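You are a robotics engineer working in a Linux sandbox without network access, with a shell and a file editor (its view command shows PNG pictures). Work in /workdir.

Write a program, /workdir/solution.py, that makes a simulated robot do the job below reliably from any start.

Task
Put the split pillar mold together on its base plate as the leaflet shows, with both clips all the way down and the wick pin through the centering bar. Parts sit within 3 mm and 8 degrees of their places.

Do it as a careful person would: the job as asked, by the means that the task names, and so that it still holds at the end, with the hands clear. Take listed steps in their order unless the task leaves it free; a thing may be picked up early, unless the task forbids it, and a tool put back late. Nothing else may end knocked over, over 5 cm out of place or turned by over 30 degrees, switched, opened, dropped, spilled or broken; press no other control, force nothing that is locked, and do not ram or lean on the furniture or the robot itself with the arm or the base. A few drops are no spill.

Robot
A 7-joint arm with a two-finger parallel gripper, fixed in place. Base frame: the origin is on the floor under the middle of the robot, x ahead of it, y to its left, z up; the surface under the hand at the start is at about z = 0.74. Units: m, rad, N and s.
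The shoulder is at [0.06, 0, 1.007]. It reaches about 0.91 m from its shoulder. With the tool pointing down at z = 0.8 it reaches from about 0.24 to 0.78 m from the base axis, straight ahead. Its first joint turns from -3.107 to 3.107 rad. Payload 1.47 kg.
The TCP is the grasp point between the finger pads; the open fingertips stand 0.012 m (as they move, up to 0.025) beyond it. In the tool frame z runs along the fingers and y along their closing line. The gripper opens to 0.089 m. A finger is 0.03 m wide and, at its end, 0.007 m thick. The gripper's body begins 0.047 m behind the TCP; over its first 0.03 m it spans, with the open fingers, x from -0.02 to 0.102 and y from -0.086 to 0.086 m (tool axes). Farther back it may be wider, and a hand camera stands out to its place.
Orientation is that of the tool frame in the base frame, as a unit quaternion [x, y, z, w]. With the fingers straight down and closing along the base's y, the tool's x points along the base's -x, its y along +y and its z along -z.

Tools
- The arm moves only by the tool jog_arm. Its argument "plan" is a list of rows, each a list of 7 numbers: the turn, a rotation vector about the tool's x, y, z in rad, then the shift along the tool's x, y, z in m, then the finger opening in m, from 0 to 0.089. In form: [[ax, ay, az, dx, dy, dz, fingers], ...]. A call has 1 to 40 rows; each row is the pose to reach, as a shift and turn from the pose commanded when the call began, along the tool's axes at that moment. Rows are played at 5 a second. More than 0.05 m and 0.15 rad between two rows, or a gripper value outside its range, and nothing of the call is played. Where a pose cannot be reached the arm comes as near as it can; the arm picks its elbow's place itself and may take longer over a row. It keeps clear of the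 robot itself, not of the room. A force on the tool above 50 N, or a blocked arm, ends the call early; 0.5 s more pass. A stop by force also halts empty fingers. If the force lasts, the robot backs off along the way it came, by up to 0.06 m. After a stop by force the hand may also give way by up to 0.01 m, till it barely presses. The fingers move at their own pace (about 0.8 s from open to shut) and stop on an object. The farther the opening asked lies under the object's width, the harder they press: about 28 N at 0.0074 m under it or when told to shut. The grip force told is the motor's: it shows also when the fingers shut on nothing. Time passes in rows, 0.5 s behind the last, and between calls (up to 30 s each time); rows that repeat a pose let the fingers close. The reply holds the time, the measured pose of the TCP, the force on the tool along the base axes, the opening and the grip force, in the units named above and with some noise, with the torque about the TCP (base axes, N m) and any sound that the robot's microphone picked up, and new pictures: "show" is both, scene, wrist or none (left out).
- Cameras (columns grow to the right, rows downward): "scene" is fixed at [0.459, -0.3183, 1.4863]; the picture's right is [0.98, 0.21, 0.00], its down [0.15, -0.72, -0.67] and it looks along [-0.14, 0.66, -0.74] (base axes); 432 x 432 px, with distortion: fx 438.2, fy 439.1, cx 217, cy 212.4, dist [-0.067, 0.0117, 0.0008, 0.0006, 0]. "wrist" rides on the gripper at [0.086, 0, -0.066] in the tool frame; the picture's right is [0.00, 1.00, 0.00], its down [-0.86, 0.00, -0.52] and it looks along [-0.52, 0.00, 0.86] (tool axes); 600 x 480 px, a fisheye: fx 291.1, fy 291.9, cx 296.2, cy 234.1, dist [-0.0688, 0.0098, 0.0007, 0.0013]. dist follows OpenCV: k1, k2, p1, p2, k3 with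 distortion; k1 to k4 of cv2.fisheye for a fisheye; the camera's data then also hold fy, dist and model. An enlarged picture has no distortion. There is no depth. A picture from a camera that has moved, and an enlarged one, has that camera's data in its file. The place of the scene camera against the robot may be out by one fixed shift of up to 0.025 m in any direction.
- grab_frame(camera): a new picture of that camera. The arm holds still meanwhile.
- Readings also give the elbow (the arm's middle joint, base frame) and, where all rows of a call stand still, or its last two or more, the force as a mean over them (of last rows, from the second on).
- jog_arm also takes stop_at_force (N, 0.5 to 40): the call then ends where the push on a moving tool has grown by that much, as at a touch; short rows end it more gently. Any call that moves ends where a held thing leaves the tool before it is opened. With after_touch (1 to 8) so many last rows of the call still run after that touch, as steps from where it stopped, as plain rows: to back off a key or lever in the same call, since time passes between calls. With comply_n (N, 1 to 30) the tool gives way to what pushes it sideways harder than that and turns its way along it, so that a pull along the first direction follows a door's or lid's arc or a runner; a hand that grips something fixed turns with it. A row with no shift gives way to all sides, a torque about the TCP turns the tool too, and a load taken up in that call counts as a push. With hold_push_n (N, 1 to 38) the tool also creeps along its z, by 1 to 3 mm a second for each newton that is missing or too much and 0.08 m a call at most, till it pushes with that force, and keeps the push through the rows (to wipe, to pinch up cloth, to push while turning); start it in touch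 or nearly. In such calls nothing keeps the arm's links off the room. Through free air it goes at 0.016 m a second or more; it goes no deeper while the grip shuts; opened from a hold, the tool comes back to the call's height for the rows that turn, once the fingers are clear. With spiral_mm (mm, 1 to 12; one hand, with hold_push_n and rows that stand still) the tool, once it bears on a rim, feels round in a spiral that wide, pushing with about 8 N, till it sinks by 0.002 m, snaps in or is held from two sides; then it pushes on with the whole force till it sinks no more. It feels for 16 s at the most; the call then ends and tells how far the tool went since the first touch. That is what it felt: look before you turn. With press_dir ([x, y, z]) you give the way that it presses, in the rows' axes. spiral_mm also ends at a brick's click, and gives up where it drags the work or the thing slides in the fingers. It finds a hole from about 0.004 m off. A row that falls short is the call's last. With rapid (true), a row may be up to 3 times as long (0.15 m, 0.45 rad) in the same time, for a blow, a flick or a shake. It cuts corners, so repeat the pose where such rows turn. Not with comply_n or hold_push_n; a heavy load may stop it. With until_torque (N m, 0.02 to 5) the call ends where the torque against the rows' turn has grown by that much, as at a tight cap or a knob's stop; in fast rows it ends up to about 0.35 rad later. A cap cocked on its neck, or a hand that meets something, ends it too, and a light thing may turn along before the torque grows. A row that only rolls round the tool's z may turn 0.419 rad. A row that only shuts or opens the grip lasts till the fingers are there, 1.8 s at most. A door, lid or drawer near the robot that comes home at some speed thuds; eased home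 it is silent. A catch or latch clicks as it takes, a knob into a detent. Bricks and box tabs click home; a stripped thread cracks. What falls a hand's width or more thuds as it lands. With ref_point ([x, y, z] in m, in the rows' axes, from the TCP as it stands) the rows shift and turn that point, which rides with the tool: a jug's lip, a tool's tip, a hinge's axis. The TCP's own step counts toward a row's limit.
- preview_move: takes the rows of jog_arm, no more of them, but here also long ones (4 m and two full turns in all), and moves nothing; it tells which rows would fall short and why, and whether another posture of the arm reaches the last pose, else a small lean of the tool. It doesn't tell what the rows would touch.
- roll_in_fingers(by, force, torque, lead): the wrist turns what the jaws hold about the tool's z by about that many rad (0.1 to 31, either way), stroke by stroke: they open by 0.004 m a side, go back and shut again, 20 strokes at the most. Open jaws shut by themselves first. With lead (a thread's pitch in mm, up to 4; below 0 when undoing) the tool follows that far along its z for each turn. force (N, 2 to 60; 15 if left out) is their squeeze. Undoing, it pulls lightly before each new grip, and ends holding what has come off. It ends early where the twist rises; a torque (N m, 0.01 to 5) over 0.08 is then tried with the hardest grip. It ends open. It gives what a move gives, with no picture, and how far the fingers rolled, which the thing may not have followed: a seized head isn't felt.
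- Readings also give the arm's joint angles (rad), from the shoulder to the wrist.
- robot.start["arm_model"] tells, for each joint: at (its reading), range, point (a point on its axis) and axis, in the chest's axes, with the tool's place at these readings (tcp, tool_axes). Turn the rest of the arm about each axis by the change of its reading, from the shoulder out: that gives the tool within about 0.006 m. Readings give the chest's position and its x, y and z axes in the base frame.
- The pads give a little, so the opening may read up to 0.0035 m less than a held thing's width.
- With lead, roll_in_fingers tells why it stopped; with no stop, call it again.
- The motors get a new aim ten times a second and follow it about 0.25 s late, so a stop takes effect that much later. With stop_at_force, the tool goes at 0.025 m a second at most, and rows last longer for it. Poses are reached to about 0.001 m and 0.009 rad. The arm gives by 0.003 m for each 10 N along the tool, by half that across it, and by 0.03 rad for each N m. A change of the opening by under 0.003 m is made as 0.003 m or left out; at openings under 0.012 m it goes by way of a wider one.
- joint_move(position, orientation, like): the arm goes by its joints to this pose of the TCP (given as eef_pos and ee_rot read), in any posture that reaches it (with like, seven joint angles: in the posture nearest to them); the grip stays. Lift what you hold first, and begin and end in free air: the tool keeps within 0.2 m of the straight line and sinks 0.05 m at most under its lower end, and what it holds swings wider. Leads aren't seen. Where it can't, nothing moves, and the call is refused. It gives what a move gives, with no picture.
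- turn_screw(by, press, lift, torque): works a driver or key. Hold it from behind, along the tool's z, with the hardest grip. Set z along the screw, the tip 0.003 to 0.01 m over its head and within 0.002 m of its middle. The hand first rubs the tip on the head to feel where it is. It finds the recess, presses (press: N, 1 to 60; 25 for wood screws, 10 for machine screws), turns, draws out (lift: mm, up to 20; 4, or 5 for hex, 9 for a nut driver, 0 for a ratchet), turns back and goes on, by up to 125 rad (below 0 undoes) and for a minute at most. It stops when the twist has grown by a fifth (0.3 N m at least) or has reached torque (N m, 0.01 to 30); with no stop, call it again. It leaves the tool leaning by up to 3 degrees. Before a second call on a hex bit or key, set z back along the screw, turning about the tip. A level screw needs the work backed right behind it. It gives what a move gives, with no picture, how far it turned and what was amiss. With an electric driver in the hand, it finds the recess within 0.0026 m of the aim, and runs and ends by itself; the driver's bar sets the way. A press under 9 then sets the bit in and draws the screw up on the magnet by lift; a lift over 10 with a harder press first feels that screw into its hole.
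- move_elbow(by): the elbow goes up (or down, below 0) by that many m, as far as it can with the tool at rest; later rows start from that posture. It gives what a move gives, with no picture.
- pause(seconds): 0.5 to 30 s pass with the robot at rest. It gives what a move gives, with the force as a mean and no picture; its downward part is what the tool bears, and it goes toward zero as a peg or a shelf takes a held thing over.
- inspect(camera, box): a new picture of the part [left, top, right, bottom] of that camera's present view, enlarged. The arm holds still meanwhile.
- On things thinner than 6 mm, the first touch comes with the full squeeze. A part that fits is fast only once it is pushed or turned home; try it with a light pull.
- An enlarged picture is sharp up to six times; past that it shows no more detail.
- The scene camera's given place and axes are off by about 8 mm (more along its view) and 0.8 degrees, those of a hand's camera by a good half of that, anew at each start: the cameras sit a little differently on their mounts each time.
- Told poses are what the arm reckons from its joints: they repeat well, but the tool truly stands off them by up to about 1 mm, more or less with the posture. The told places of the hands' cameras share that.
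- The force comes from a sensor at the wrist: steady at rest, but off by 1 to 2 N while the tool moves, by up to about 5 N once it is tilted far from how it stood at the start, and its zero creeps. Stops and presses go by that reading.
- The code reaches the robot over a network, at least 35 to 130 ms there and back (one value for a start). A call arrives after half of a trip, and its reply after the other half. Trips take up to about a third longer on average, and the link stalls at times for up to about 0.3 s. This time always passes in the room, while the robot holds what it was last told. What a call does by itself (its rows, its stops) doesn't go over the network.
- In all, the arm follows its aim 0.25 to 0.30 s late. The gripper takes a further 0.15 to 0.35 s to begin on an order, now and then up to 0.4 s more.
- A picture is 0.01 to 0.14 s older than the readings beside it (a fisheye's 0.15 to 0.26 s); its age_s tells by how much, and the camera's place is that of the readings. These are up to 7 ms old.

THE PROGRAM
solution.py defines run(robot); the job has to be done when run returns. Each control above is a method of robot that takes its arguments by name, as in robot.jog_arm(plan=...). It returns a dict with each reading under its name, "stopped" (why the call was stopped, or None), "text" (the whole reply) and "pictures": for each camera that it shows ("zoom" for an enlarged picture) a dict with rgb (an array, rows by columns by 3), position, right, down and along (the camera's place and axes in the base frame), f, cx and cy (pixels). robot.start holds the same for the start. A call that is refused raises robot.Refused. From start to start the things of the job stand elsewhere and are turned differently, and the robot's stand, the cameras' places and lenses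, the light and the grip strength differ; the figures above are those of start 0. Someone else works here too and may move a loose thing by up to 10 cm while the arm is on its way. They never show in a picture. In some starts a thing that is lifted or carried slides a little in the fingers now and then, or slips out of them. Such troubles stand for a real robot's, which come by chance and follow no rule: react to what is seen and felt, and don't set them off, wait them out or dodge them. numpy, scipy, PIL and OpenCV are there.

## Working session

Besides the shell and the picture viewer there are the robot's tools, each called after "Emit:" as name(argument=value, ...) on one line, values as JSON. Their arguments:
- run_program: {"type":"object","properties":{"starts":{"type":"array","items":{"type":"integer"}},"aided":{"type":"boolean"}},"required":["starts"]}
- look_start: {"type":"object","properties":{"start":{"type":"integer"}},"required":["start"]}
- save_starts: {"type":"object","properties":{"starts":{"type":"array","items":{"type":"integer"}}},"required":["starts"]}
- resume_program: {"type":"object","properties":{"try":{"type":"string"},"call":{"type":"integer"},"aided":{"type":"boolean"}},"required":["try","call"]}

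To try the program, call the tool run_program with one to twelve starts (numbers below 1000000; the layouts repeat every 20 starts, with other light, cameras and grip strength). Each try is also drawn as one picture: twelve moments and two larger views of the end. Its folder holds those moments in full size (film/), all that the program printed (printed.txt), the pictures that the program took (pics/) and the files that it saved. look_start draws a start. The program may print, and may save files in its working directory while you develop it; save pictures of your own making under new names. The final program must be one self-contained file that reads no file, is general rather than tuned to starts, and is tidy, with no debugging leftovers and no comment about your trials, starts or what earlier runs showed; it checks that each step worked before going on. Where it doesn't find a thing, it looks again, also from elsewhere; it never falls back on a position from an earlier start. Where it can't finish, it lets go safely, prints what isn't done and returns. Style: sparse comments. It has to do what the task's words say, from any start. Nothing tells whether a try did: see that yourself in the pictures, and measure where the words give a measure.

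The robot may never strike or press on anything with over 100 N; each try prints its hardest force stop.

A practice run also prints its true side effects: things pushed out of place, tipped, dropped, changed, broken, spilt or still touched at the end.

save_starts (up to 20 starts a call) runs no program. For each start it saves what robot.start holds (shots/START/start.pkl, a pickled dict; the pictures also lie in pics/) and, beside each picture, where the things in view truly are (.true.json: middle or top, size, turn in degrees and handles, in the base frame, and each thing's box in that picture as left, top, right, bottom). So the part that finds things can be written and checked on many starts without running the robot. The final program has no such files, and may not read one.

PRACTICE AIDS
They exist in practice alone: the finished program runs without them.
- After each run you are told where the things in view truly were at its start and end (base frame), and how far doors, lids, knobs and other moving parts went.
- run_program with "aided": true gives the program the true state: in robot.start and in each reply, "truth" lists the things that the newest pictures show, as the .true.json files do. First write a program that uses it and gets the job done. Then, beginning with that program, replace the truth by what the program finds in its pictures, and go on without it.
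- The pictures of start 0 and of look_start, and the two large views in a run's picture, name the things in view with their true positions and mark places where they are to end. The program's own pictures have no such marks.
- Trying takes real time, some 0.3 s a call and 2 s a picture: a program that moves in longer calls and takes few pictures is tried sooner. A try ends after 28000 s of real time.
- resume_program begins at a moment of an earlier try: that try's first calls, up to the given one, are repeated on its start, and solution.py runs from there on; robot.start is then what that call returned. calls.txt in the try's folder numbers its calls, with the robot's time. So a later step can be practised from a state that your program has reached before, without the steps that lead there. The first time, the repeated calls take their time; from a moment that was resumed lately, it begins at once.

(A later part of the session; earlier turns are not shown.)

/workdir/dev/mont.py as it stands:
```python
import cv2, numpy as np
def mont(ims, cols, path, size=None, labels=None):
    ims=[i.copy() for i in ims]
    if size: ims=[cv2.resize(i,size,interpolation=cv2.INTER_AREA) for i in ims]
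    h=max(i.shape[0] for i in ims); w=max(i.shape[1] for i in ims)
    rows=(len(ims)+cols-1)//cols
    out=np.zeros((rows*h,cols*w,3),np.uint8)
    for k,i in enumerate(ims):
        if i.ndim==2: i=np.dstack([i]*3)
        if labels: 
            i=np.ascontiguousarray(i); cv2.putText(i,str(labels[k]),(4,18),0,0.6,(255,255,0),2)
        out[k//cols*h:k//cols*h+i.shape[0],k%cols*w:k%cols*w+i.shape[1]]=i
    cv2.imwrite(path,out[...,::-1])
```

```bash
cd /workdir/dev; cat p6_job.py
```

```text
# ---------------------------------------------------------------- the parts and their seats

class Kind:
    """A kind of part and how it is gripped (mm).

    `grips` lists (cost, heading of the hand, x, y); `turns` counts the turns that look alike.
    """

    def __init__(self, name, shape, turns, width=0, gap=0, depth=0, grips=(), foot=0):
        self.name, self.shape, self.turns, self.grips = name, shape, turns, grips
        self.width, self.gap, self.depth, self.foot = width * MM, gap * MM, depth * MM, foot * MM
        self.corners = np.vstack([b.corners for b in shape.bodies])
        self.height = self.corners[:, 2].max()
        self.radius = np.hypot(self.corners[:, 0], self.corners[:, 1]).max()
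        self.round = turns > 2
        self.yaws = [0.0] if self.round else np.arange(0, 2 * PI / turns, min(0.2, 0.004 / self.radius))

    def grip(self, heading, x, y, pitch):
        """The pose of the hand in the part's frame."""
        G = hand((x * MM, y * MM, self.height - self.depth + 0.008 * abs(np.sin(pitch))), heading, pitch)
        return G @ pose((0, 0, -reach_of_fingers(self.width)))


PLATE = Kind('base plate', plate_shape(), 2)
SEAL = Kind('seal', seal_shape(), 24, width=39, gap=56, depth=8, grips=[(0, 0, 0, 0)])
PIN = Kind('wick pin', pin_shape(), 24, width=4, gap=26, depth=35, grips=[(0, 0, 0, 0)], foot=14)
HALF = Kind('half', half_shape(), 1, width=48.5, gap=62, depth=11, grips=[(0, -PI / 2, 0, 12), (2, PI / 2, 0, 12)])
CLIP = Kind('clip', clip_shape(), 1, width=17.5, gap=32, depth=18, grips=[(0, PI, 8, 0), (4, 0, 10, 0)])
COLLAR = Kind('collar', collar_shape(), 24, width=56.5, gap=72, depth=12, grips=[(0, 0, 0, 0)])
BAR = Kind('centering bar', bar_shape(), 2, width=16, gap=32, depth=9, grips=[(0, 0, 0, 0)])
HOLDER = Shape([Body(lathe((42, -14), (42, 8)))])


class Seat:
    """Where a part ends on the plate, how high over that it is free, and the force that stops it."""

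    def __init__(self, kind, x, z, yaw, free, force, push_fit=False):
        self.kind, self.free, self.force, self.push_fit = kind, free * MM, force, push_fit
        self.pose = upright(0, 0, 0.013, yaw) @ pose((x * MM, 0, z * MM))
        self.part = None


def leaflet_steps():
    return [[Seat(SEAL, 0, 0, 0, free=8, force=10, push_fit=True)],
            [Seat(PIN, 0, 8, 0, free=9, force=5)],
            [Seat(HALF, 0, 0, yaw, free=19, force=8) for yaw in (0, PI)],
            [Seat(CLIP, 33.6, 18, yaw, free=70, force=12, push_fit=True) for yaw in (0, PI)],
            [Seat(COLLAR, 0, 89, 0, free=12, force=8)],
            [Seat(BAR, 0, 110.4, 0, free=30, force=5)]]


class Part:
    def __init__(self, kind):
        self.kind, self.pose, self.seat = kind, None, None
        self.misses = []


class Plan:
    """A way to take a part to a seat: the hand in the part's frame, and the turns of both."""

    def __init__(self, cost, grip, roll, seat):
        self.cost, self.grip, self.roll, self.seat = cost, grip, roll, seat


# ---------------------------------------------------------------- the job

class Job:
    CARRY = TABLE + 0.18
    GOOD = 0.42

    def __init__(self, robot):
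        self.arm = Arm(robot)
        self.chain = self.arm.chain
        self.steps = leaflet_steps()
        self.parts = [Part(seat.kind) for step in self.steps for seat in step]
        self.plate = Part(PLATE)
        self.holder = self.clutter = self.held = self.in_hand = None
        self.calibrated = False
        scene = View(robot.start['pictures']['scene']).told
        self.middle = self.chain.azimuth(scene[:3, 3] + scene[:3, 2] * (TABLE - scene[2, 3]) / scene[2, 2])

    # ------------------------------------------------------------ moving

    def within_reach(self, H):
        """The pose H, leaning outward as far as is needed to reach it."""
        az = self.chain.azimuth(H[:3, 3])
        for lean in np.arange(0, 0.55, 0.1):
            X = pose(H[:3, 3], turn(lean * np.array([np.sin(az), -np.cos(az), 0])) @ H[:3, :3])
            if self.chain.solve(X) is not None:
                return X
        return None

    def over(self, H):
        """The pose over H at which the hand and what it holds pass above everything."""
        lowest = H[2, 3] - 0.03
        if self.held:
            lowest = min(lowest, apply(H @ self.in_hand, self.held.kind.corners)[:, 2].min())
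        high = shifted(H, UP * max(0, self.CARRY - lowest))
        X = self.within_reach(high)
        if X is None:
            X = self.within_reach(pose(self.chain.around(self.chain.azimuth(H[:3, 3]), 0.62, high[2, 3]), H[:3, :3]))
        return X

    def rise(self):
        X = self.over(self.arm.aim)
        if X is not None and X[2, 3] > self.arm.aim[2, 3] + MM:
            self.arm.move(X)

    def go(self, H):
        """Travels through free air to H. Returns whether the hand arrived."""
        if H is None or self.chain.solve(H) is None:
            return False
        self.rise()
        if self.arm.travel(H):
            return True
        az = self.chain.azimuth(self.arm.aim[:3, 3] + H[:3, 3])
        self.arm.travel(hand(self.chain.around(az, 0.42, TABLE + 0.33), az + PI))
        return self.arm.travel(H)

    # ------------------------------------------------------------ looking

    def overview(self, az, radius):
        """The pose from which the camera looks straight down on this spot."""
        return self.within_reach(hand(self.chain.around(az, np.clip(radius - 0.04, 0.3, 0.68), TABLE + 0.32), az + PI, 0.54))

    def survey(self, radius, span):
        azimuths = self.middle + np.linspace(-span, span, 1 + int(round(2 * span / 0.3)))
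        if self.chain.azimuth(self.arm.aim[:3, 3]) > self.middle:
            azimuths = azimuths[::-1]
        views = []
        for az in azimuths:
            if self.go(self.overview(az, radius)):
                self.arm.move()
                views += [self.arm.look(self.chain.around(az, radius + d, TABLE), 0.17) for d in (-0.1, 0.15)]
        return views

    def detect(self, part, views, low, high):
        """Sets the pose of a part to the best match between the corners low and high, if there is one."""
        kind, coarse = part.kind, 2.4 if part is self.plate else 1
        others = [p for p in self.parts if p is not part and p.pose is not None and p.kind is kind]
        best = 0.27
        for match, T in candidates(views, kind.shape, pose(UP * (TABLE + kind.foot)), low, high,
                                   1.25 * MM * coarse, kind.yaws, 6):
            near = [v for v in views if v.inside(v.project(T[:3, 3] + UP * kind.height / 2), -30)]
            if not near or any(np.linalg.norm((p.pose - T)[:2, 3]) < 0.02 for p in others):
                continue
            fit = fit_on_table(near, kind.shape, T, 3 * MM * coarse, 0.5 * MM * coarse)
            match *= fit.score * 0.8 ** sum(np.linalg.norm((X - T)[:2, 3]) < 0.01 for X in part.misses)
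            if match > best:
                best, part.pose = match, fit.pose
        if kind is PIN and part.pose is not None:
            self.holder = part.pose
        return part.pose is not None

    def calibrate(self, views):
        """Finds the true place of the hand's camera from pictures of the plate from all sides."""
        P = self.plate.pose
        near = [v for v in views if v.inside(v.project(P[:3, 3]))]
        az = self.chain.azimuth(P[:3, 3])
        for k, heading in enumerate(az + PI + np.linspace(-2.4, 2.4, 5)):
            if self.go(self.within_reach(hand(P[:3, 3] + UP * (0.26 if k % 2 else 0.21), heading))):
                self.arm.move()
                near.append(self.arm.look(apply(P, PLATE.corners), 0.02))
        mount = self.arm.mount
        fit = Fit(lambda x: [(v, PLATE.shape, inv(v.tool @ mount @ nudge(x[3:])) @ slid(P, x), fingers(v)) for v in near],
                  [0.01, 0.01, 0.05, 0.005, 0.005, 0.007, 0.008, 0.008, 0.008], 16 * MM, 0.3 * MM)
        self.calibrated = fit.score > self.GOOD
        if not self.calibrated:
            self.plate.misses.append(P)
            self.plate.pose = None
            return
        self.arm.mount, self.plate.pose = mount @ nudge(fit.x[3:]), slid(P, fit.x)
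        for view in views:
            view.cam = view.tool @ self.arm.mount

    def find_all(self):
        """Looks the bench over, wider and from other places each time, until no part is missing."""
        for radius, span in ((0.5, 0.9), (0.42, 1.35), (0.6, 1.2)):
            views = self.survey(radius, span)
            if not views:
                continue
            eyes = np.array([v.cam[:3, 3] for v in views])
            low, high = eyes.min(0) - 0.35, eyes.max(0) + 0.35
            for _ in range(3):
                if (self.plate.pose is not None or self.detect(self.plate, views, low, high)) and not self.calibrated:
                    self.calibrate(views)
            if self.calibrated:
                self.clutter = self.clutter or Clutter(views, low, high)
                if all([p.pose is not None or self.detect(p, views, low, high) for p in (self.plate, *self.parts)]):
                    return
        if self.plate.pose is None:
            raise GiveUp('the base plate was not found')

    def find_again(self, part, spot):
        """Looks for a part that is no longer at this spot."""
        part.pose = None
        az, radius = self.chain.azimuth(spot), self.chain.radius(spot)
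        views = []
        for side in (-0.04, 0.04):
            if self.go(self.overview(az + side / radius, radius)):
                self.arm.move(grip=None if self.held else OPEN, hold=2)
                views.append(self.arm.look(np.r_[spot[:2], TABLE], 0.2))
        if not (views and self.detect(part, views, spot - 0.16, spot + 0.16)):
            self.find_all()
        if part.pose is None:
            raise GiveUp(f'the {part.kind.name} was not found')

    def see(self, part, reach):
        """Refines the pose of a part that rests on the table. Returns whether it is there."""
        others = []
        if part is self.plate:
            others = [apply(p.pose, b.corners) for p in self.parts if p.seat for b in p.kind.shape.bodies]
            if self.held:
                others += [apply(self.arm.tool @ self.in_hand, b.corners) for b in self.held.kind.shape.bodies]
        view = self.arm.look(apply(part.pose, part.kind.corners), 0.006 + reach)
        fits = [fit_on_table([view], part.kind.shape, part.pose, r, others=others) for r in (reach, 3 * reach)]
        fit = max(fits, key=lambda f: f.score)
        if fit.score < self.GOOD or fit.count < 25:
            return False
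        if part is self.plate:
            for p in self.parts:
                if p.seat:
                    p.pose = fit.pose @ inv(part.pose) @ p.pose
        part.pose = fit.pose
        return True

    def see_held(self):
        """Measures how the held part sits in the fingers. Returns whether it is still there."""
        kind, mount = self.held.kind, self.arm.mount
        if abs(self.arm.opening - kind.width) > 0.003:
            return False
        view = self.arm.look(apply(self.arm.tool @ self.in_hand, kind.corners), 0.008)
        pad, blockers, best = pose((0, 0, 0.015)), fingers(view), None
        for z, pitch in ((0, 0), (0.005, 0), (0, 0.12), (0, -0.12), (0.005, 0.25), (0.005, -0.25)):
            at = lambda x: pad @ nudge(x + (0, 0, z, 0, pitch, 0)) @ inv(pad) @ self.in_hand
            fit = Fit(lambda x: [(view, kind.shape, inv(mount) @ at(x), blockers)],
                      [0.003, 0.001, 0.003, 0.02, 0.1, 0.05], 5 * MM)
            fit.pose = at(fit.x)
            if best is None or fit.score > best.score + 0.03:
                best = fit
            if best.score > 0.62:
                break
        if best.score < self.GOOD:
            return False
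        self.in_hand = best.pose
        return True

    # ------------------------------------------------------------ planning

    def obstacles(self, part):
        """Points on the things that stand about, and on the mold as far as it is built."""
        loose = [columns(p.kind.shape, p.pose) for p in self.parts if p is not part and p.pose is not None and not p.seat]
        if part.kind is not PIN and self.holder is not None:
            loose.append(columns(HOLDER, self.holder))
        built = [columns(p.kind.shape, p.pose) for p in (self.plate, *self.parts)
                 if p is self.plate or p is not part and p.seat]
        return np.vstack(loose + [np.zeros((1, 3))]), np.vstack(built)

    def risk(self, H, gap, loose, built):
        """The cost of bringing the hand down to H."""
        boxes = hand_boxes(gap)
        on_plate = np.linalg.norm((H - self.plate.pose)[:2, 3]) < 0.06
        room = min(clearance(loose, H, boxes), clearance(built, H, boxes[2 * on_plate:]))
        if room < 0.004:
            return np.inf
        rim = [(x, y, -0.06) for x in (0.07, 0.1, 0.13) for y in (-0.03, 0, 0.03)]
        rim += [(0, s * (gap / 2 + y), -0.04) for s in (1, -1) for y in (0.03, 0.055)]
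        return max(0, 0.025 - room) / 0.007 + 6 * self.clutter.share(apply(H, rim))

    def strain(self, H, lift):
        """The cost of the arm's posture from H to `lift` over it."""
        postures = [self.chain.solve(shifted(H, UP * z)) for z in (lift, 0)]
        return np.inf if any(q is None for q in postures) else 2 * max(abs(q[2]) for q in postures)

    def hover(self, seat):
        beside = seat.kind is HALF and any(p.seat for p in self.parts if p.kind is HALF)
        return (HALF.height if beside else seat.free) + 0.01

    def plan(self, part, seat):
        """The cheapest way to take a part to a seat, or None."""
        kind = part.kind
        for p in (self.plate, *self.parts):
            if p.pose is not None:
                self.clutter.forget(p.pose[:3, 3], p.kind.radius + 0.025)
        loose, built = self.obstacles(part)
        spins = [upright(0, 0, 0, a) for a in np.arange(kind.turns) * 2 * PI / kind.turns]
        az = self.chain.azimuth(part.pose[:3, 3])
        options = []
        for cost, heading, x, y in kind.grips:
            y += 3.5 * (kind is HALF and self.hover(seat) > HALF.height)
            for spin in spins:
                off = yaw_of(part.pose @ spin) + heading - az
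                for lean in (0, 0.1, 0.2, 0.3, 0.4, 0.5):
                    roll = pose(R=turn((np.clip(lean * np.sin(off), -0.15, 0.15), 0, 0)))
                    G = kind.grip(heading, x, y, -lean * np.cos(off))
                    H = part.pose @ spin @ G @ roll
                    total = cost + 10 * lean + self.risk(H, kind.gap, loose, built) + 0.2 * np.cos(off) ** 2
                    options.append((total + np.random.rand() * len(part.misses), spin, G, roll))
        best = None
        for cost, spin, G, roll in sorted(options, key=lambda o: o[0]):
            if cost >= (best.cost if best else np.inf):
                break
            cost += self.strain(part.pose @ spin @ G @ roll, kind.depth + 0.04)
            if cost == np.inf:
                continue
            ends = [(self.plate.pose @ seat.pose @ s @ G, s) for s in spins]
            ends = [(self.risk(H, kind.gap, loose, built) + 0.1 * abs(wrap(heading_of(H) - heading_of(part.pose @ spin @ G))), H, s)
                    for H, s in ends]
            for more, H, s in sorted(ends, key=lambda e: e[0]):
                if cost + more < (best.cost if best else np.inf):
                    more += self.strain(H, self.hover(seat) + 0.02)
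                if cost + more < (best.cost if best else np.inf):
                    best = Plan(cost + more, spin @ G, roll, seat.pose @ s @ inv(spin))
        return best

    def choose(self, seats):
        """Pairs the loose parts with the empty seats, and returns the pair to do first with its plan."""
        kind = seats[0].kind
        parts = [p for p in self.parts if p.kind is kind and not p.seat]
        if all(p.pose is None for p in parts):
            raise GiveUp(f'the {kind.name} was not found')
        orders = []
        for order in (parts, parts[::-1])[:len(parts)]:
            pairs = [(p, s, self.plan(p, s)) for p, s in zip(order, seats) if p.pose is not None]
            orders.append(sorted(pairs, key=lambda pair: pair[2].cost if pair[2] else 100))
        part, seat, plan = min(orders, key=lambda o: sum(p.cost if p else 100 for _, _, p in o))[0]
        if plan is None:
            raise GiveUp(f'the hand cannot get at the {kind.name}')
        return part, seat, plan

    # ------------------------------------------------------------ handling

    def pick(self, part, plan):
        """Takes a part up. Returns whether it is in the hand."""
        arm, kind = self.arm, part.kind
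        at = lambda lift: shifted(part.pose @ plan.grip @ plan.roll, UP * lift)
        if not self.go(self.over(at(0))):
            raise GiveUp(f'the arm cannot get to the {kind.name}')
        arm.move(at(kind.depth + 0.04), grip=kind.gap, hold=2)
        there = self.see(part, 4 * MM)
        there = there and arm.move(at(kind.depth + 0.012), step=0.01, hold=2) and self.see(part, 2 * MM)
        there = there and arm.move(at(kind.depth + 0.008)) and arm.move(at(0), step=0.004, stop_at_force=6)
        if there:
            arm.move(grip=0, hold=3)
            self.held, self.in_hand = part, inv(plan.grip)
            arm.move(shifted(arm.aim, UP * 0.02), step=0.005) if self.see_held() else self.release()
        if self.held:
            self.rise()
            return True
        arm.move(shifted(arm.aim, UP * (kind.depth + 0.02)), step=0.01)
        part.misses.append(part.pose)
        self.find_again(part, part.pose[:3, 3])
        return False

    def release(self):
        self.held.pose = self.arm.tool @ self.in_hand
        self.arm.move(grip=self.held.kind.gap, hold=3)
        self.held = None

    def insert(self, seat, plan):
        """Lowers the held part into its seat. Returns False if it is no longer in the hand."""
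        arm, kind, hover = self.arm, seat.kind, self.hover(seat)
        aside = 0.003 * (hover > HALF.height)

        def at(z, x=0.0, y=0.0):
            H = self.plate.pose @ plan.seat @ pose((0, aside * (z > seat.free + 0.003), z)) @ inv(self.in_hand)
            return shifted(H, turn((0, 0, heading_of(H))) @ (x, y, 0))

        for x, y in MM * np.array([(0, 0), (0, 0), (1.5, 0), (-1.5, 0), (0, 1.5), (0, -1.5), (3, 0), (-3, 0)]):
            for _ in range(5):
                if np.linalg.norm((arm.aim - at(hover))[:2, 3]) > 0.02 and not self.go(self.over(at(hover))):
                    if arm.opening > kind.width - 0.003:
                        raise GiveUp('the arm cannot get to the base plate')
                if not self.see_held():
                    return False
                arm.move(at(hover), step=0.025, hold=2)
                if not self.see_held():
                    return False
                if not self.see(self.plate, 3 * MM):
                    self.find_plate()
                elif np.linalg.norm((arm.aim - at(hover))[:3, 3]) < 0.003:
                    break
            else:
                continue
            arm.move(at(hover, x, y))
            free = True
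            if aside:
                free = arm.move(at(seat.free + 0.004, x, y), step=0.003, stop_at_force=seat.force)
                free = free and arm.move(at(seat.free + 0.002, x, y))
            if free:
                arm.move(at(-0.002, x, y), step=0.002, stop_at_force=seat.force)
            short = arm.tool[2, 3] - at(0)[2, 3]
            if short < (0.0045 if seat.push_fit else 0.003):
                return True
            arm.move(shifted(arm.aim, UP * (hover - short)), step=0.005)
        raise GiveUp(f'the {kind.name} does not go into its place')

    def find_plate(self):
        before = self.plate.pose
        self.find_again(self.plate, before[:3, 3])
        if abs(wrap(yaw_of(self.plate.pose) - yaw_of(before))) > PI / 2:
            self.plate.pose = self.plate.pose @ upright(0, 0, 0, PI)
        for p in self.parts:
            if p.seat:
                p.pose = self.plate.pose @ inv(before) @ p.pose

    def inspect_seat(self, part, home):
        """Measures a part against its place `home` on the plate: its shift and its turn, or None if unseen."""
        arm, kind = self.arm, part.kind
        for attempt in range(3):
            if attempt:
                top = apply(self.plate.pose @ home, (0, 0, kind.height))
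                heading = heading_of(arm.aim) + (0.8, -1.6)[attempt - 1]
                self.go(self.over(hand(top, heading)))
            arm.move(hold=1)
            self.see(self.plate, 2 * MM)
            T = self.plate.pose @ home
            view = arm.look(apply(T, kind.corners), 0.012)
            blockers = fingers(view)
            fits = [Fit(lambda x: [(view, kind.shape, inv(view.cam) @ T @ nudge(x + (0, 0, z, 0, 0, 0)), blockers)],
                        [0.001, 0.001, 0.005, 0.03, 0.03, 0.05], 3 * MM) for z in (0, 0.006)]
            k = int(fits[1].score > fits[0].score + 0.03)
            if fits[k].score > self.GOOD:
                x = fits[k].x + (0, 0, 0.006 * k, 0, 0, 0)
                part.pose = T @ nudge(x)
                return x
        return None

    def press(self, part, plan, force):
        """Pushes a part home with the fingertips."""
        arm, kind = self.arm, part.kind
        opening, x = (0.0115, 0.008) if kind is CLIP else (0.0, 0.0)
        top = apply(part.pose, (x, 0, kind.height))
        H = hand(top + UP * reach_of_fingers(opening), heading_of(part.pose @ plan.grip))
        if np.linalg.norm((arm.aim - H)[:2, 3]) > 0.03 or abs(wrap(heading_of(arm.aim) - heading_of(H))) > 0.3:
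            self.go(self.over(H))
        arm.move(shifted(H, UP * 0.03), grip=opening, hold=3)
        arm.move(shifted(H, UP * 0.004), step=0.01)
        arm.move(shifted(H, UP * -0.03), step=0.001, stop_at_force=force)
        arm.move(shifted(H, UP * 0.045), step=0.01)
        arm.move(grip=OPEN, hold=2)

    def place(self, part, seat, plan):
        """Puts the held part in its seat and checks that it sits there."""
        arm, kind = self.arm, part.kind
        inserted = self.insert(seat, plan)
        self.release()
        arm.move(shifted(arm.aim, UP * (kind.depth + 0.03)), step=0.015)
        if inserted:
            for force in (30, 40, None):
                if kind is SEAL and force == 30:
                    part.pose = self.plate.pose @ plan.seat @ pose((0, 0, 0.002))
                else:
                    off = self.inspect_seat(part, plan.seat)
                    if off is None:
                        break
                    centred = np.hypot(*off[:2]) < 0.0022 and np.linalg.norm(off[3:]) < 0.08
                    if centred and off[2] < 0.0018:
                        part.seat, seat.part = seat, part
                        return
                    if not (centred and seat.push_fit and force):
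                        return
                self.press(part, plan, force)
        self.find_again(part, part.pose[:3, 3])

    def let_go(self):
        """Sets down what is in the hand, where it came from, and moves the hand clear."""
        arm = self.arm
        if self.held:
            H = self.held.pose @ inv(self.in_hand)
            if self.go(self.over(H)):
                arm.move(shifted(H, UP * 0.03), step=0.02, stop_at_force=6)
                arm.move(shifted(H, UP * -0.002), step=0.003, stop_at_force=5)
            self.release()
        self.rise()
        arm.move(grip=OPEN, hold=2)

    def assemble(self):
        self.find_all()
        for step in self.steps:
            for _ in range(6 * len(step)):
                empty = [seat for seat in step if not seat.part]
                if not empty:
                    break
                part, seat, plan = self.choose(empty)
                if self.pick(part, plan):
                    self.place(part, seat, plan)
            if not all(seat.part for seat in step):
                raise GiveUp(f'the {step[0].kind.name} could not be put in its place')


def run(robot):
    job = Job(robot)
    try:
        job.assemble()
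    except (GiveUp, robot.Refused) as reason:
        print('Stopped:', reason)
    try:
        job.let_go()
    except robot.Refused as reason:
        print('The hand could not be moved clear:', reason)
    missing = [seat.kind.name for step in job.steps for seat in step if not seat.part]
    print('Not in place: ' + ', '.join(missing) if missing else 'The mold is put together.')
```

```bash
cd /workdir/dev; cat dbg.py; cat build.sh; cat common.py | head -80
```

```text
# ---- development wrapper
import pickle, time, traceback
np.set_printoptions(precision=1, suppress=True, linewidth=200)
LOG, LINES, BRIEF = [], [], []
def say(*a): LINES.append(' '.join(str(x) for x in a))
def _wrap(cls, name, fmt):
    f = getattr(cls, name)
    def g(self, *a, **k):
        arm = getattr(self, 'arm', self); t = arm.now['clock']
        r = f(self, *a, **k)
        s = fmt(self, a, k, r)
        if s: say('%5.0f' % t, name, s)
        return r
    setattr(cls, name, g)
FITS = []
_fi = Fit.__init__
def _fit(self, *a, **k):
    _fi(self, *a, **k); FITS.append(self); del FITS[:-8]
    for e, h in zip(self.edges, self.hits):
        if e.count: e.view.__dict__.setdefault('marks', []).append((self.score, e.uv.astype(np.float32), h.astype(np.float32)))
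Fit.__init__ = _fit
def _look(self, a, k, v):
    v.n = len(LOG); v.clock = self.now['clock']; LOG.append(v); del FITS[:]
_wrap(Arm, 'look', _look)
def sc(): return '#%d ' % (len(LOG)-1) + ' '.join('%.2f/%d' % (f.score, f.count) for f in FITS)
def P(T): return None if T is None else '%s %.1f' % (T[:3, 3]*1e3, np.degrees(yaw_of(T)))
def ev(s): BRIEF.append(s); return s
def _mv(self, a, k, r):
    n = self.now; extra = {q: v for q, v in n.items() if 'sound' in q or 'heard' in q}
    if not r or extra or 'stop_at_force' in k:
        if n['stopped'] and 'stop_at_force' not in k: ev('STOP '+n['stopped'][:60])
        return '%s z %.4f F %s o %.4f %s %s' % (r, n['eef_pos'][2], n['ft_force'], n['opening'], (n['stopped'] or '')[:70], extra or '')
_wrap(Arm, 'move', _mv)
_wrap(Arm, 'travel', lambda s, a, k, r: None if r else ev('TRAVEL FAILED %s %s' % (P(a[0]), s.now['stopped'])))
_j = Arm.jump
def _jump(self, T, q):
    try: return _j(self, T, q)
    except self.robot.Refused as e: say(ev('jump refused'), e, self.now['joint angles'], q*1.0); raise
Arm.jump = _jump
_wrap(Job, 'detect', lambda s, a, k, r: '%s %s' % (a[0].kind.name, P(a[0].pose)))
_wrap(Job, 'calibrate', lambda s, a, k, r: '%s %s' % (FITS[-1].x*1e3, sc()))
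_wrap(Job, 'find_again', lambda s, a, k, r: ev('again %s' % a[0].kind.name))
_wrap(Job, 'see', lambda s, a, k, r: '%s %s %s %s' % (a[0].kind.name, r or ev('unseen '+a[0].kind.name), P(a[0].pose), sc()))
def _held(s, a, k, r):
    X = s.in_hand
    return '%s o %.4f at %s tilt %s %s' % (r or ev('NOT HELD '+s.held.kind.name), s.arm.opening, X[:3, 3]*1e3, np.degrees(X[:2, 2]), sc())
_wrap(Job, 'see_held', _held)
_wrap(Job, 'choose', lambda s, a, k, r: '---- %s cost %.1f lean %s roll %.2f' % (r[0].kind.name, r[2].cost, np.degrees(np.arccos(-r[2].grip[2, 2])).round(), rotvec(r[2].roll)[0]))
_wrap(Job, 'inspect_seat', lambda s, a, k, r: '%s %s %s' % (a[0].kind.name, ev('UNSEEN IN SEAT '+a[0].kind.name) if r is None else np.r_[r[:3]*1e3, np.degrees(r[3:])], sc()))
_wrap(Job, 'press', lambda s, a, k, r: (a[0].kind is not SEAL or a[2] > 30) and ev('press %s %s' % (a[0].kind.name, a[2])))
_wrap(Job, 'place', lambda s, a, k, r: 'ok' if a[1].part else ev('NOT PLACED '+a[0].kind.name))
_run = run
def run(robot):
    t = time.time()
    try: _run(robot)
    except Exception: print(traceback.format_exc()[-700:])
    open('trace.txt', 'w').write('\n'.join(LINES)+'\n')
    out = []
    for v in LOG:
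        d = dict(v.__dict__); d['rgb'] = cv2.imencode('.jpg', d['rgb'], [cv2.IMWRITE_JPEG_QUALITY, 96, cv2.IMWRITE_JPEG_SAMPLING_FACTOR, cv2.IMWRITE_JPEG_SAMPLING_FACTOR_444])[1]; out.append(d)
    pickle.dump(out, open('views.pkl', 'wb'))
    print('; '.join(BRIEF)[:600], '| real %.0f s' % (time.time()-t))
#!/bin/bash
cd /workdir/dev
if [ "$1" = final ]; then cat p[0-9]_*.py > ../solution.py; else cat p[0-9]_*.py dbg.py > ../solution.py; fi
python3 -m py_compile ../solution.py && wc -l ../solution.py
import pickle, glob, os, sys, json, time
for _f in sorted(glob.glob('/workdir/dev/p[0-9]_*.py')): exec(compile(open(_f).read(), _f, 'exec'))
from mont import mont
np.set_printoptions(precision=3, suppress=True, linewidth=170)
def oldview(r, key='zoom'):
    return View(r[key], pose(r['p'], r['R']), r.get('opening', 0.089))
def draw(fit, i, img=None):
    e = fit.edges[i]; im = e.view.rgb.copy() if img is None else img
    if e.count:
        for uv, h in zip(e.uv, fit.hits[i]):
            cv2.circle(im, (int(uv[0]*16), int(uv[1]*16)), 20, (0,255,0) if h > 0.3 else (255,0,255), -1, cv2.LINE_AA, 4)
    return im
def ortho(view, T, xr, yr, s, grid=5):
    xs=np.arange(xr[0],xr[1],1/s); ys=np.arange(yr[1],yr[0],-1/s)
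    X,Y=np.meshgrid(xs,ys)
    im=view.sample(view.project(apply(T,np.stack([X,Y,0*X],-1)*MM))).clip(0,255).astype(np.uint8)
    if grid:
      for x in range(int(np.ceil(xr[0]/grid))*grid,int(xr[1]),grid):
        u=int(round((x-xr[0])*s)); cv2.putText(im,str(x),(u-8,12),0,0.35,(255,255,0),1)
        for y in range(int(np.ceil(yr[0]/grid))*grid,int(yr[1]),grid):
            v=int(round((yr[1]-y)*s)); cv2.circle(im,(u,v),1,(0,255,0),-1); cv2.putText(im,str(y),(0,v+4),0,0.35,(255,255,0),1)
    return im
def unview(d):
    v = View.__new__(View); v.__dict__.update(d); return v
def truthpose(t):
    T = upright(t['centre'][0], t['centre'][1], t['foot_top_z'][0], np.radians(t['yaw']))
    return T @ pose((0, -0.012, 0)) if t['name'] == 'mold half' else T
def survey(k):
    D = pickle.load(open(glob.glob(f'/workdir/runs/01[01]_start{k}/log.pkl')[0], 'rb'))
    return [unview(r['v']) for r in D['log'] if r['tag'] == 'survey'], [unview(r['v']) for r in D['log'] if r['tag'] == 'calib'], D['things'], D['mount']
```

Emit:
run_program(starts=[35,33,23,29,28,37])

```text
start 35: the program ran to its end; ended at 340 s after 251 calls; force stops 2, the hardest at 75 N; side effects: none; picture: runs/013_start35/film.png
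truly, at the start (base frame, m): mold base plate middle [0.479, 0.384, 0.75], turned 43.0 degrees; mold seal middle [0.347, 0.345, 0.748], turned -172.0 degrees; wick pin middle [0.623, 0.268, 0.82], turned -82.0 degrees; mold half middle [0.496, 0.526, 0.79], turned -21.0 degrees; mold half middle [0.777, 0.283, 0.79], turned 125.0 degrees; mold clip middle [0.535, 0.304, 0.769], turned -83.0 degrees; mold clip middle [0.371, 0.625, 0.769], turned 131.0 degrees; pouring collar middle [0.192, 0.658, 0.754], turned 91.0 degrees; centering bar middle [0.622, 0.131, 0.748], turned 18.0 degrees
truly, at the end (base frame, m): mold base plate middle [0.478, 0.384, 0.75], turned 43.0 degrees; mold seal middle [0.478, 0.383, 0.763], turned 169.0 degrees; wick pin middle [0.623, 0.268, 0.82], turned -82.0 degrees; mold half middle [0.496, 0.526, 0.79], turned -21.0 degrees; mold half middle [0.777, 0.283, 0.79], turned 125.0 degrees; mold clip middle [0.535, 0.304, 0.769], turned -83.0 degrees; mold clip middle [0.371, 0.625, 0.769], turned 131.0 degrees; pouring collar middle [0.192, 0.658, 0.754], turned 91.0 degrees; centering bar middle [0.622, 0.131, 0.748], turned 18.0 degrees; wick pin holder middle [0.623, 0.268, 0.751], turned -82.0 degrees; pillar mold leaflet middle [0.553, 0.739, 0.873], turned -39.0 degrees
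Stopped: the seal could not be put in its place
Not in place: seal, wick pin, half, half, clip, clip, collar, centering bar
press seal 40; NOT PLACED seal; press seal 40; NOT PLACED seal; press seal 40; NOT PLACED seal; press seal 40; NOT PLACED seal; press seal 40; NOT PLACED seal; STOP stopped in row 7: the held thing left the tool; the commande; NOT HELD seal; again seal; NOT PLACED seal | real 307 s

start 33: the program ran to its end; ended at 367 s after 265 calls; force stops 0; side effects: none; picture: runs/013_start33/film.png
truly, at the start (base frame, m): mold base plate middle [0.337, 0.358, 0.75], turned -15.0 degrees; mold seal middle [0.333, 0.532, 0.748], turned -102.0 degrees; wick pin middle [0.513, 0.417, 0.82], turned -45.0 degrees; mold half middle [0.228, 0.575, 0.79], turned -22.0 degrees; mold half middle [0.504, 0.236, 0.79], turned 146.0 degrees; mold clip middle [0.491, 0.321, 0.769], turned -69.0 degrees; mold clip middle [0.246, 0.464, 0.769], turned 151.0 degrees; pouring collar middle [0.274, 0.735, 0.754], turned 167.0 degrees; centering bar middle [0.517, 0.136, 0.748], turned 111.0 degrees
truly, at the end (base frame, m): mold base plate middle [0.336, 0.357, 0.75], turned -15.0 degrees; mold seal middle [0.337, 0.357, 0.761], turned -108.0 degrees; wick pin middle [0.513, 0.417, 0.82], turned -45.0 degrees; mold half middle [0.228, 0.575, 0.79], turned -22.0 degrees; mold half middle [0.504, 0.236, 0.79], turned 146.0 degrees; mold clip middle [0.491, 0.321, 0.769], turned -69.0 degrees; mold clip middle [0.246, 0.464, 0.769], turned 151.0 degrees; pouring collar middle [0.274, 0.735, 0.754], turned 167.0 degrees; centering bar middle [0.517, 0.136, 0.748], turned 111.0 degrees; wick pin holder middle [0.513, 0.417, 0.751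], turned -45.0 degrees; pillar mold leaflet middle [0.468, 0.775, 0.873], turned -49.0 degrees
Stopped: the seal could not be put in its place
Not in place: seal, wick pin, half, half, clip, clip, collar, centering bar
press seal 40; NOT PLACED seal; press seal 40; NOT PLACED seal; press seal 40; NOT PLACED seal; press seal 40; NOT PLACED seal; press seal 40; NOT PLACED seal; press seal 40; NOT PLACED seal | real 321 s

start 23: the program ran to its end; ended at 239 s after 215 calls; force stops 0; side effects: none; picture: runs/013_start23/film.png
truly, at the start (base frame, m): mold base plate middle [0.369, 0.425, 0.75], turned -20.0 degrees; mold seal middle [0.131, 0.482, 0.748], turned 176.0 degrees; wick pin middle [0.587, 0.472, 0.82], turned -81.0 degrees; mold half middle [0.277, 0.618, 0.79], turned -71.0 degrees; mold half middle [0.636, 0.253, 0.79], turned 116.0 degrees; mold clip middle [0.42, 0.257, 0.769], turned -53.0 degrees; mold clip middle [0.223, 0.556, 0.769], turned -168.0 degrees; pouring collar middle [0.112, 0.619, 0.754], turned 8.0 degrees; centering bar middle [0.482, 0.318, 0.748], turned 130.0 degrees
truly, at the end (base frame, m): mold base plate middle [0.369, 0.425, 0.75], turned -20.0 degrees; mold seal middle [0.365, 0.392, 0.766], turned -147.0 degrees; wick pin middle [0.587, 0.472, 0.82], turned -81.0 degrees; mold half middle [0.277, 0.618, 0.79], turned -71.0 degrees; mold half middle [0.636, 0.253, 0.79], turned 116.0 degrees; mold clip middle [0.42, 0.257, 0.769], turned -53.0 degrees; mold clip middle [0.223, 0.556, 0.769], turned -168.0 degrees; pouring collar middle [0.112, 0.619, 0.754], turned 8.0 degrees; centering bar middle [0.482, 0.318, 0.748], turned 130.0 degrees
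Stopped: the seal was not found
Not in place: seal, wick pin, half, half, clip, clip, collar, centering bar
press seal 40; NOT PLACED seal; STOP stopped in row 5: the held thing left the tool; the commande; NOT HELD seal; again seal; NOT PLACED seal; unseen seal; jump refused; TRAVEL FAILED [ 366.7 -224.5 1060. ] 143.8 None; jump refused; TRAVEL FAILED [ 366.7 -224.5 1060. ] 143.8 None; jump refused; TRAVEL FAILED [-120.9  334.2 1060. ] -61.5 None; jump refused; TRAVEL FAILED [-120.9  334.2 1060. ] -61.5 None | real 217 s

start 29: the program ran to its end; ended at 358 s after 243 calls; force stops 1, the hardest at 62 N; side effects: none; picture: runs/013_start29/film.png
truly, at the start (base frame, m): mold base plate middle [0.611, -0.309, 0.75], turned -94.0 degrees; mold seal middle [0.45, 0.142, 0.748], turned 79.0 degrees; wick pin middle [0.56, -0.132, 0.82], turned -91.0 degrees; mold half middle [0.521, 0.102, 0.79], turned -109.0 degrees; mold half middle [0.501, -0.255, 0.79], turned 64.0 degrees; mold clip middle [0.419, -0.046, 0.769], turned -93.0 degrees; mold clip middle [0.326, 0.264, 0.769], turned 81.0 degrees; pouring collar middle [0.569, 0.239, 0.754], turned -88.0 degrees; centering bar middle [0.419, -0.369, 0.748], turned 14.0 degrees; wick pin holder middle [0.56, -0.132, 0.751], turned -91.0 degrees; sample candle pair middle [0.82, -0.17, 0.834], turned 90.0 degrees
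truly, at the end (base frame, m): mold base plate middle [0.61, -0.309, 0.75], turned -94.0 degrees; mold seal middle [0.611, -0.309, 0.761], turned 104.0 degrees; wick pin middle [0.56, -0.132, 0.82], turned -91.0 degrees; mold half middle [0.521, 0.102, 0.79], turned -109.0 degrees; mold half middle [0.501, -0.255, 0.79], turned 64.0 degrees; mold clip middle [0.419, -0.046, 0.769], turned -93.0 degrees; mold clip middle [0.326, 0.264, 0.769], turned 81.0 degrees; pouring collar middle [0.569, 0.239, 0.754], turned -88.0 degrees; centering bar middle [0.419, -0.369, 0.748], turned 14.0 degrees; wick pin holder middle [0.56, -0.132, 0.751], turned -91.0 degrees; sample candle pair middle [0.82, -0.17, 0.834], turned 90.0 degrees; carousel leaflet middle [0.86, -0.572, 0.873], turned 0.0 degrees; orange wax cube middle [0.995, -0.286, 0.753], turned 102.0 degrees
Stopped: the seal could not be put in its place
Not in place: seal, wick pin, half, half, clip, clip, collar, centering bar
unseen seal; again seal; press seal 40; NOT PLACED seal; press seal 40; NOT PLACED seal; press seal 40; NOT PLACED seal; press seal 40; NOT PLACED seal; press seal 40; NOT PLACED seal | real 314 s

start 28: the program ran to its end; ended at 74 s after 56 calls; force stops 0; side effects: none; picture: runs/013_start28/film.png
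truly, at the start (base frame, m): mold base plate middle [0.521, 0.025, 0.75], turned -85.0 degrees; mold seal middle [0.398, 0.057, 0.748], turned -110.0 degrees; wick pin middle [0.655, -0.079, 0.82], turned -111.0 degrees; mold half middle [0.488, 0.213, 0.79], turned -43.0 degrees; mold half middle [0.488, -0.131, 0.79], turned 82.0 degrees; mold clip middle [0.404, -0.088, 0.769], turned -70.0 degrees; mold clip middle [0.523, 0.276, 0.769], turned 115.0 degrees; pouring collar middle [0.409, 0.344, 0.754], turned 73.0 degrees; centering bar middle [0.709, -0.177, 0.748], turned 33.0 degrees; fall candle middle [0.427, 0.59, 0.824], turned -86.0 degrees
truly, at the end (base frame, m): mold base plate middle [0.521, 0.025, 0.75], turned -85.0 degrees; mold seal middle [0.32, 0.047, 0.748], turned -124.0 degrees; wick pin middle [0.655, -0.079, 0.82], turned -111.0 degrees; mold half middle [0.488, 0.213, 0.79], turned -43.0 degrees; mold half middle [0.488, -0.131, 0.79], turned 82.0 degrees; mold clip middle [0.404, -0.088, 0.769], turned -70.0 degrees; mold clip middle [0.523, 0.276, 0.769], turned 115.0 degrees; pouring collar middle [0.409, 0.344, 0.754], turned 73.0 degrees; centering bar middle [0.709, -0.177, 0.748], turned 33.0 degrees
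Stopped: the hand cannot get at the seal
Not in place: seal, wick pin, half, half, clip, clip, collar, centering bar
unseen seal; again seal | real 73 s

start 37: the program ran to its end; ended at 370 s after 264 calls; force stops 1, the hardest at 89 N; side effects: none; picture: runs/013_start37/film.png
truly, at the start (base frame, m): mold base plate middle [0.378, 0.412, 0.75], turned 177.0 degrees; mold seal middle [0.538, 0.384, 0.748], turned 92.0 degrees; wick pin middle [0.609, 0.436, 0.82], turned -82.0 degrees; mold half middle [0.211, 0.491, 0.79], turned -26.0 degrees; mold half middle [0.469, 0.141, 0.79], turned 145.0 degrees; mold clip middle [0.408, 0.278, 0.769], turned -72.0 degrees; mold clip middle [0.061, 0.449, 0.769], turned -177.0 degrees; pouring collar middle [0.262, 0.604, 0.754], turned 150.0 degrees; centering bar middle [0.578, 0.14, 0.748], turned 70.0 degrees; wick pin holder middle [0.609, 0.436, 0.751], turned -82.0 degrees
truly, at the end (base frame, m): mold base plate middle [0.377, 0.41, 0.75], turned 177.0 degrees; mold seal middle [0.377, 0.411, 0.761], turned 116.0 degrees; wick pin middle [0.609, 0.436, 0.82], turned -82.0 degrees; mold half middle [0.211, 0.491, 0.79], turned -26.0 degrees; mold half middle [0.469, 0.141, 0.79], turned 145.0 degrees; mold clip middle [0.408, 0.278, 0.769], turned -72.0 degrees; mold clip middle [0.061, 0.449, 0.769], turned -177.0 degrees; pouring collar middle [0.262, 0.604, 0.754], turned 150.0 degrees; centering bar middle [0.578, 0.14, 0.748], turned 70.0 degrees; wick pin holder middle [0.609, 0.436, 0.751], turned -82.0 degrees; pillar mold leaflet middle [0.455, 0.773, 0.873], turned -45.0 degrees; sample candle pair middle [0.735, 0.495, 0.834], turned 135.0 degrees
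Stopped: the seal could not be put in its place
Not in place: seal, wick pin, half, half, clip, clip, collar, centering bar
press seal 40; NOT PLACED seal; press seal 40; NOT PLACED seal; press seal 40; NOT PLACED seal; press seal 40; NOT PLACED seal; press seal 40; NOT PLACED seal; press seal 40; NOT PLACED seal | real 330 s
```

```bash
cd /workdir/runs; for k in 33 37; do echo == $k; sed -n 10,48p 013_start$k/trace.txt; done; echo; sed -n 1,40p 013_start28/trace.txt
```

```text
== 33
   45 detect centering bar [518.2 136.3 740. ] 110.6
   45 choose ---- seal cost 0.0 lean 0.0 roll 0.00
   62 see seal True [332.9 531.9 740. ] 9.1 #19 0.71/98 0.74/98
   63 see seal True [332.9 531.6 740. ] 10.7 #20 0.78/98 0.78/96
   64 move True z 0.7719 F [0.1, 0.0, 0.0] o 0.0560  
   68 see_held True o 0.0393 at [-0.7  0.1 32.7] tilt [0.6 0.1] #21 0.82/73
   73 see_held True o 0.0393 at [-0.8  0.  32.8] tilt [0.6 0.2] #22 0.83/73
   76 see_held True o 0.0393 at [-0.5  0.1 32.4] tilt [0.9 0.2] #23 0.84/74
   76 see base plate True [337.  358.3 740. ] 165.3 #24 0.80/115 0.80/115
   77 move False z 0.7880 F [0.3, 0.4, 0.0] o 0.0393 stopped in row 11: the force on the tool changed by as much as was ask 
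   86 move False z 0.7956 F [-0.4, -0.1, 1.9] o 0.0000 stopped in row 20: the force on the tool changed by as much as was ask 
   95 see base plate True [336.8 358.3 740. ] 165.3 #25 0.73/160 0.73/160
   94 inspect_seat seal [ 1.3 -0.3  4.3 -3.3  2.2 -0.3] #26 0.80/98 0.80/98
   98 move False z 0.7934 F [-1.6, -0.1, 3.5] o 0.0000 stopped in row 26: the force on the tool changed by as much as was ask 
   95 press press seal 40
  109 see base plate True [337.1 358.1 740. ] 165.3 #27 0.74/160 0.74/160
  108 inspect_seat seal [ 1.1 -0.5  2.3 -0.1  0.1  0.1] #28 0.85/98 0.85/98
   72 place NOT PLACED seal
  109 choose ---- seal cost 0.0 lean 0.0 roll 0.00
  113 see seal True [337.8 357.5 755.3] 1.0 #29 0.85/98 0.85/98
  115 see seal True [337.9 357.6 755.3] 0.6 #30 0.85/98 0.85/98
  116 move True z 0.7871 F [-0.1, -0.1, 0.1] o 0.0560  
  120 see_held True o 0.0395 at [-2.1  0.  34.7] tilt [0.9 0. ] #31 0.81/77
  124 see_held True o 0.0395 at [-2.7  0.1 35.3] tilt [1.2 0.1] #32 0.81/79
  126 see_held True o 0.0395 at [-2.4  0.1 35. ] tilt [1.3 0.1] #33 0.83/78
  126 see base plate True [336.9 358.2 740. ] 165.2 #34 0.79/119 0.79/119
  127 move False z 0.7905 F [-0.1, 0.4, -0.2] o 0.0395 stopped in row 12: the force on the tool changed by as much as was ask 
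  136 move False z 0.7955 F [-0.5, -1.3, 3.1] o 0.0000 stopped in row 20: the force on the tool changed by as much as was ask 
  146 see base plate True [336.7 358.2 740. ] 165.4 #35 0.74/160 0.74/160
  145 inspect_seat seal [ 1.1 -0.6  4.1 -2.4  2.8 -0.3] #36 0.80/98 0.81/98
  150 move False z 0.7933 F [-2.3, -1.2, 3.9] o 0.0000 stopped in row 28: the force on the tool changed by as much as was ask 
  146 press press seal 40
  161 see base plate True [336.7 358.1 740. ] 165.3 #37 0.74/160 0.74/160
  160 inspect_seat seal [ 0.9 -0.7  2.1 -0.1 -0.   0.3] #38 0.85/98 0.85/98
  124 place NOT PLACED seal
  161 choose ---- seal cost 0.0 lean 0.0 roll 0.00
  165 see seal True [337.5 357.6 755.1] 1.3 #39 0.84/98 0.84/98
  166 see seal True [337.7 357.4 755.1] 1.5 #40 0.86/98 0.86/98
  168 move True z 0.7870 F [-0.2, -0.3, 0.0] o 0.0560  
== 37
   42 detect centering bar [578.1 140.6 740. ] 69.9
   42 choose ---- seal cost 0.3 lean 0.0 roll 0.00
   60 see seal True [537.5 385.1 740. ] 6.5 #19 0.56/98 0.49/98
   62 see seal True [537.5 385.1 740. ] -6.6 #20 0.52/100 0.61/100
   63 move True z 0.7720 F [-0.3, -0.1, 0.4] o 0.0559  
   67 see_held True o 0.0391 at [ 0.1  0.5 31.6] tilt [0.6 0.2] #21 0.82/72
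   72 see_held True o 0.0391 at [-0.5  0.5 32.2] tilt [1.2 0.3] #22 0.85/74
   74 see_held True o 0.0391 at [-0.3  0.5 32. ] tilt [0.9 0.1] #23 0.84/73
   74 see base plate True [378.5 412.3 740. ] 177.2 #24 0.78/107 0.78/107
   75 move True z 0.7873 F [-1.7, -1.4, 7.1] o 0.0391  
   85 move False z 0.7935 F [-0.7, -1.5, 3.0] o 0.0000 stopped in row 24: the force on the tool changed by as much as was ask 
   95 see base plate True [378.4 412.5 740. ] 177.3 #25 0.69/160 0.69/160
   94 inspect_seat seal [-0.5 -0.7  2.6 -0.1 -0.5 -0. ] #26 0.86/98 0.85/98
   98 move False z 0.7936 F [-0.6, -1.7, 3.2] o 0.0000 stopped in row 28: the force on the tool changed by as much as was ask 
   95 press press seal 40
  109 see base plate True [378.3 412.4 740. ] 177.2 #27 0.74/160 0.74/160
  108 inspect_seat seal [-0.4 -0.7  2.5 -0.1 -0.4 -0.1] #28 0.86/98 0.86/98
   70 place NOT PLACED seal
  109 choose ---- seal cost 0.0 lean 0.0 roll 0.00
  115 see seal True [379.7 411.8 755.5] 7.5 #29 0.83/98 0.83/98
  116 see seal True [379.9 411.6 755.5] 7.1 #30 0.87/100 0.87/100
  118 move True z 0.7870 F [0.1, -0.4, 0.5] o 0.0556  
  121 see_held True o 0.0389 at [-1.2  0.5 34. ] tilt [ 1.1 -0.2] #31 0.80/75
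  124 see_held True o 0.0389 at [-1.8  0.6 34.5] tilt [ 1.4 -0.2] #32 0.84/75
  127 see_held True o 0.0389 at [-1.6  0.6 34.3] tilt [ 1.5 -0.2] #33 0.84/75
  127 see base plate True [378.4 412.4 740. ] 177.2 #34 0.78/121 0.78/121
  128 move False z 0.7905 F [-0.3, -0.6, 0.4] o 0.0389 stopped in row 12: the force on the tool changed by as much as was ask 
  138 move False z 0.7960 F [-0.4, -1.3, 2.3] o 0.0000 stopped in row 21: the force on the tool changed by as much as was ask 
  147 see base plate True [378.4 412.2 740. ] 177.2 #35 0.75/160 0.75/160
  146 inspect_seat seal [ 1.1 -0.8  4.6 -2.7  2.7 -0. ] #36 0.83/98 0.83/98
  150 move False z 0.7935 F [-1.3, -1.0, 4.3] o 0.0000 stopped in row 29: the force on the tool changed by as much as was ask 
  147 press press seal 40
  162 see base plate True [378.7 412.1 740. ] 177.2 #37 0.78/160 0.78/160
  161 inspect_seat seal [ 1.  -0.7  2.4  0.2  0.2  0.1] #38 0.86/98 0.86/98
  124 place NOT PLACED seal
  162 choose ---- seal cost 0.0 lean 0.0 roll 0.00
  166 see seal True [379.5 411.9 755.4] 13.2 #39 0.86/98 0.86/98
  168 see seal True [379.9 411.6 755.4] 12.7 #40 0.88/100 0.88/100
  169 move True z 0.7871 F [0.0, -0.2, 0.1] o 0.0559  

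   24 detect base plate [523.4  23.3 740. ] 94.8
   24 calibrate [-2.4  1.3  3.1 -0.8  2.6 -1.3  0.6 -2.1 -4.3] #18 0.71/1213
   43 detect seal [397.7  56.8 740. ] -1.7
   43 detect wick pin [655.3 -78.4 754. ] -13.0
   43 detect half [ 500.3 -133.1  740. ] 81.2
   43 detect half [480.  203.4 740. ] -43.0
   43 detect clip [403.6 -88.5 740. ] -68.3
   43 detect clip [522.4 276.2 740. ] 114.1
   43 detect collar [408.5 344.2 740. ] -0.2
   43 detect centering bar [ 709.3 -176.6  740. ] 32.6
   43 choose ---- seal cost 0.0 lean 0.0 roll 0.00
   60 see seal unseen seal [397.7  56.8 740. ] -1.7 #19 0.00/98 0.06/98
   70 detect seal [320.3  47.  740. ] 0.4
   62 find_again again seal
```

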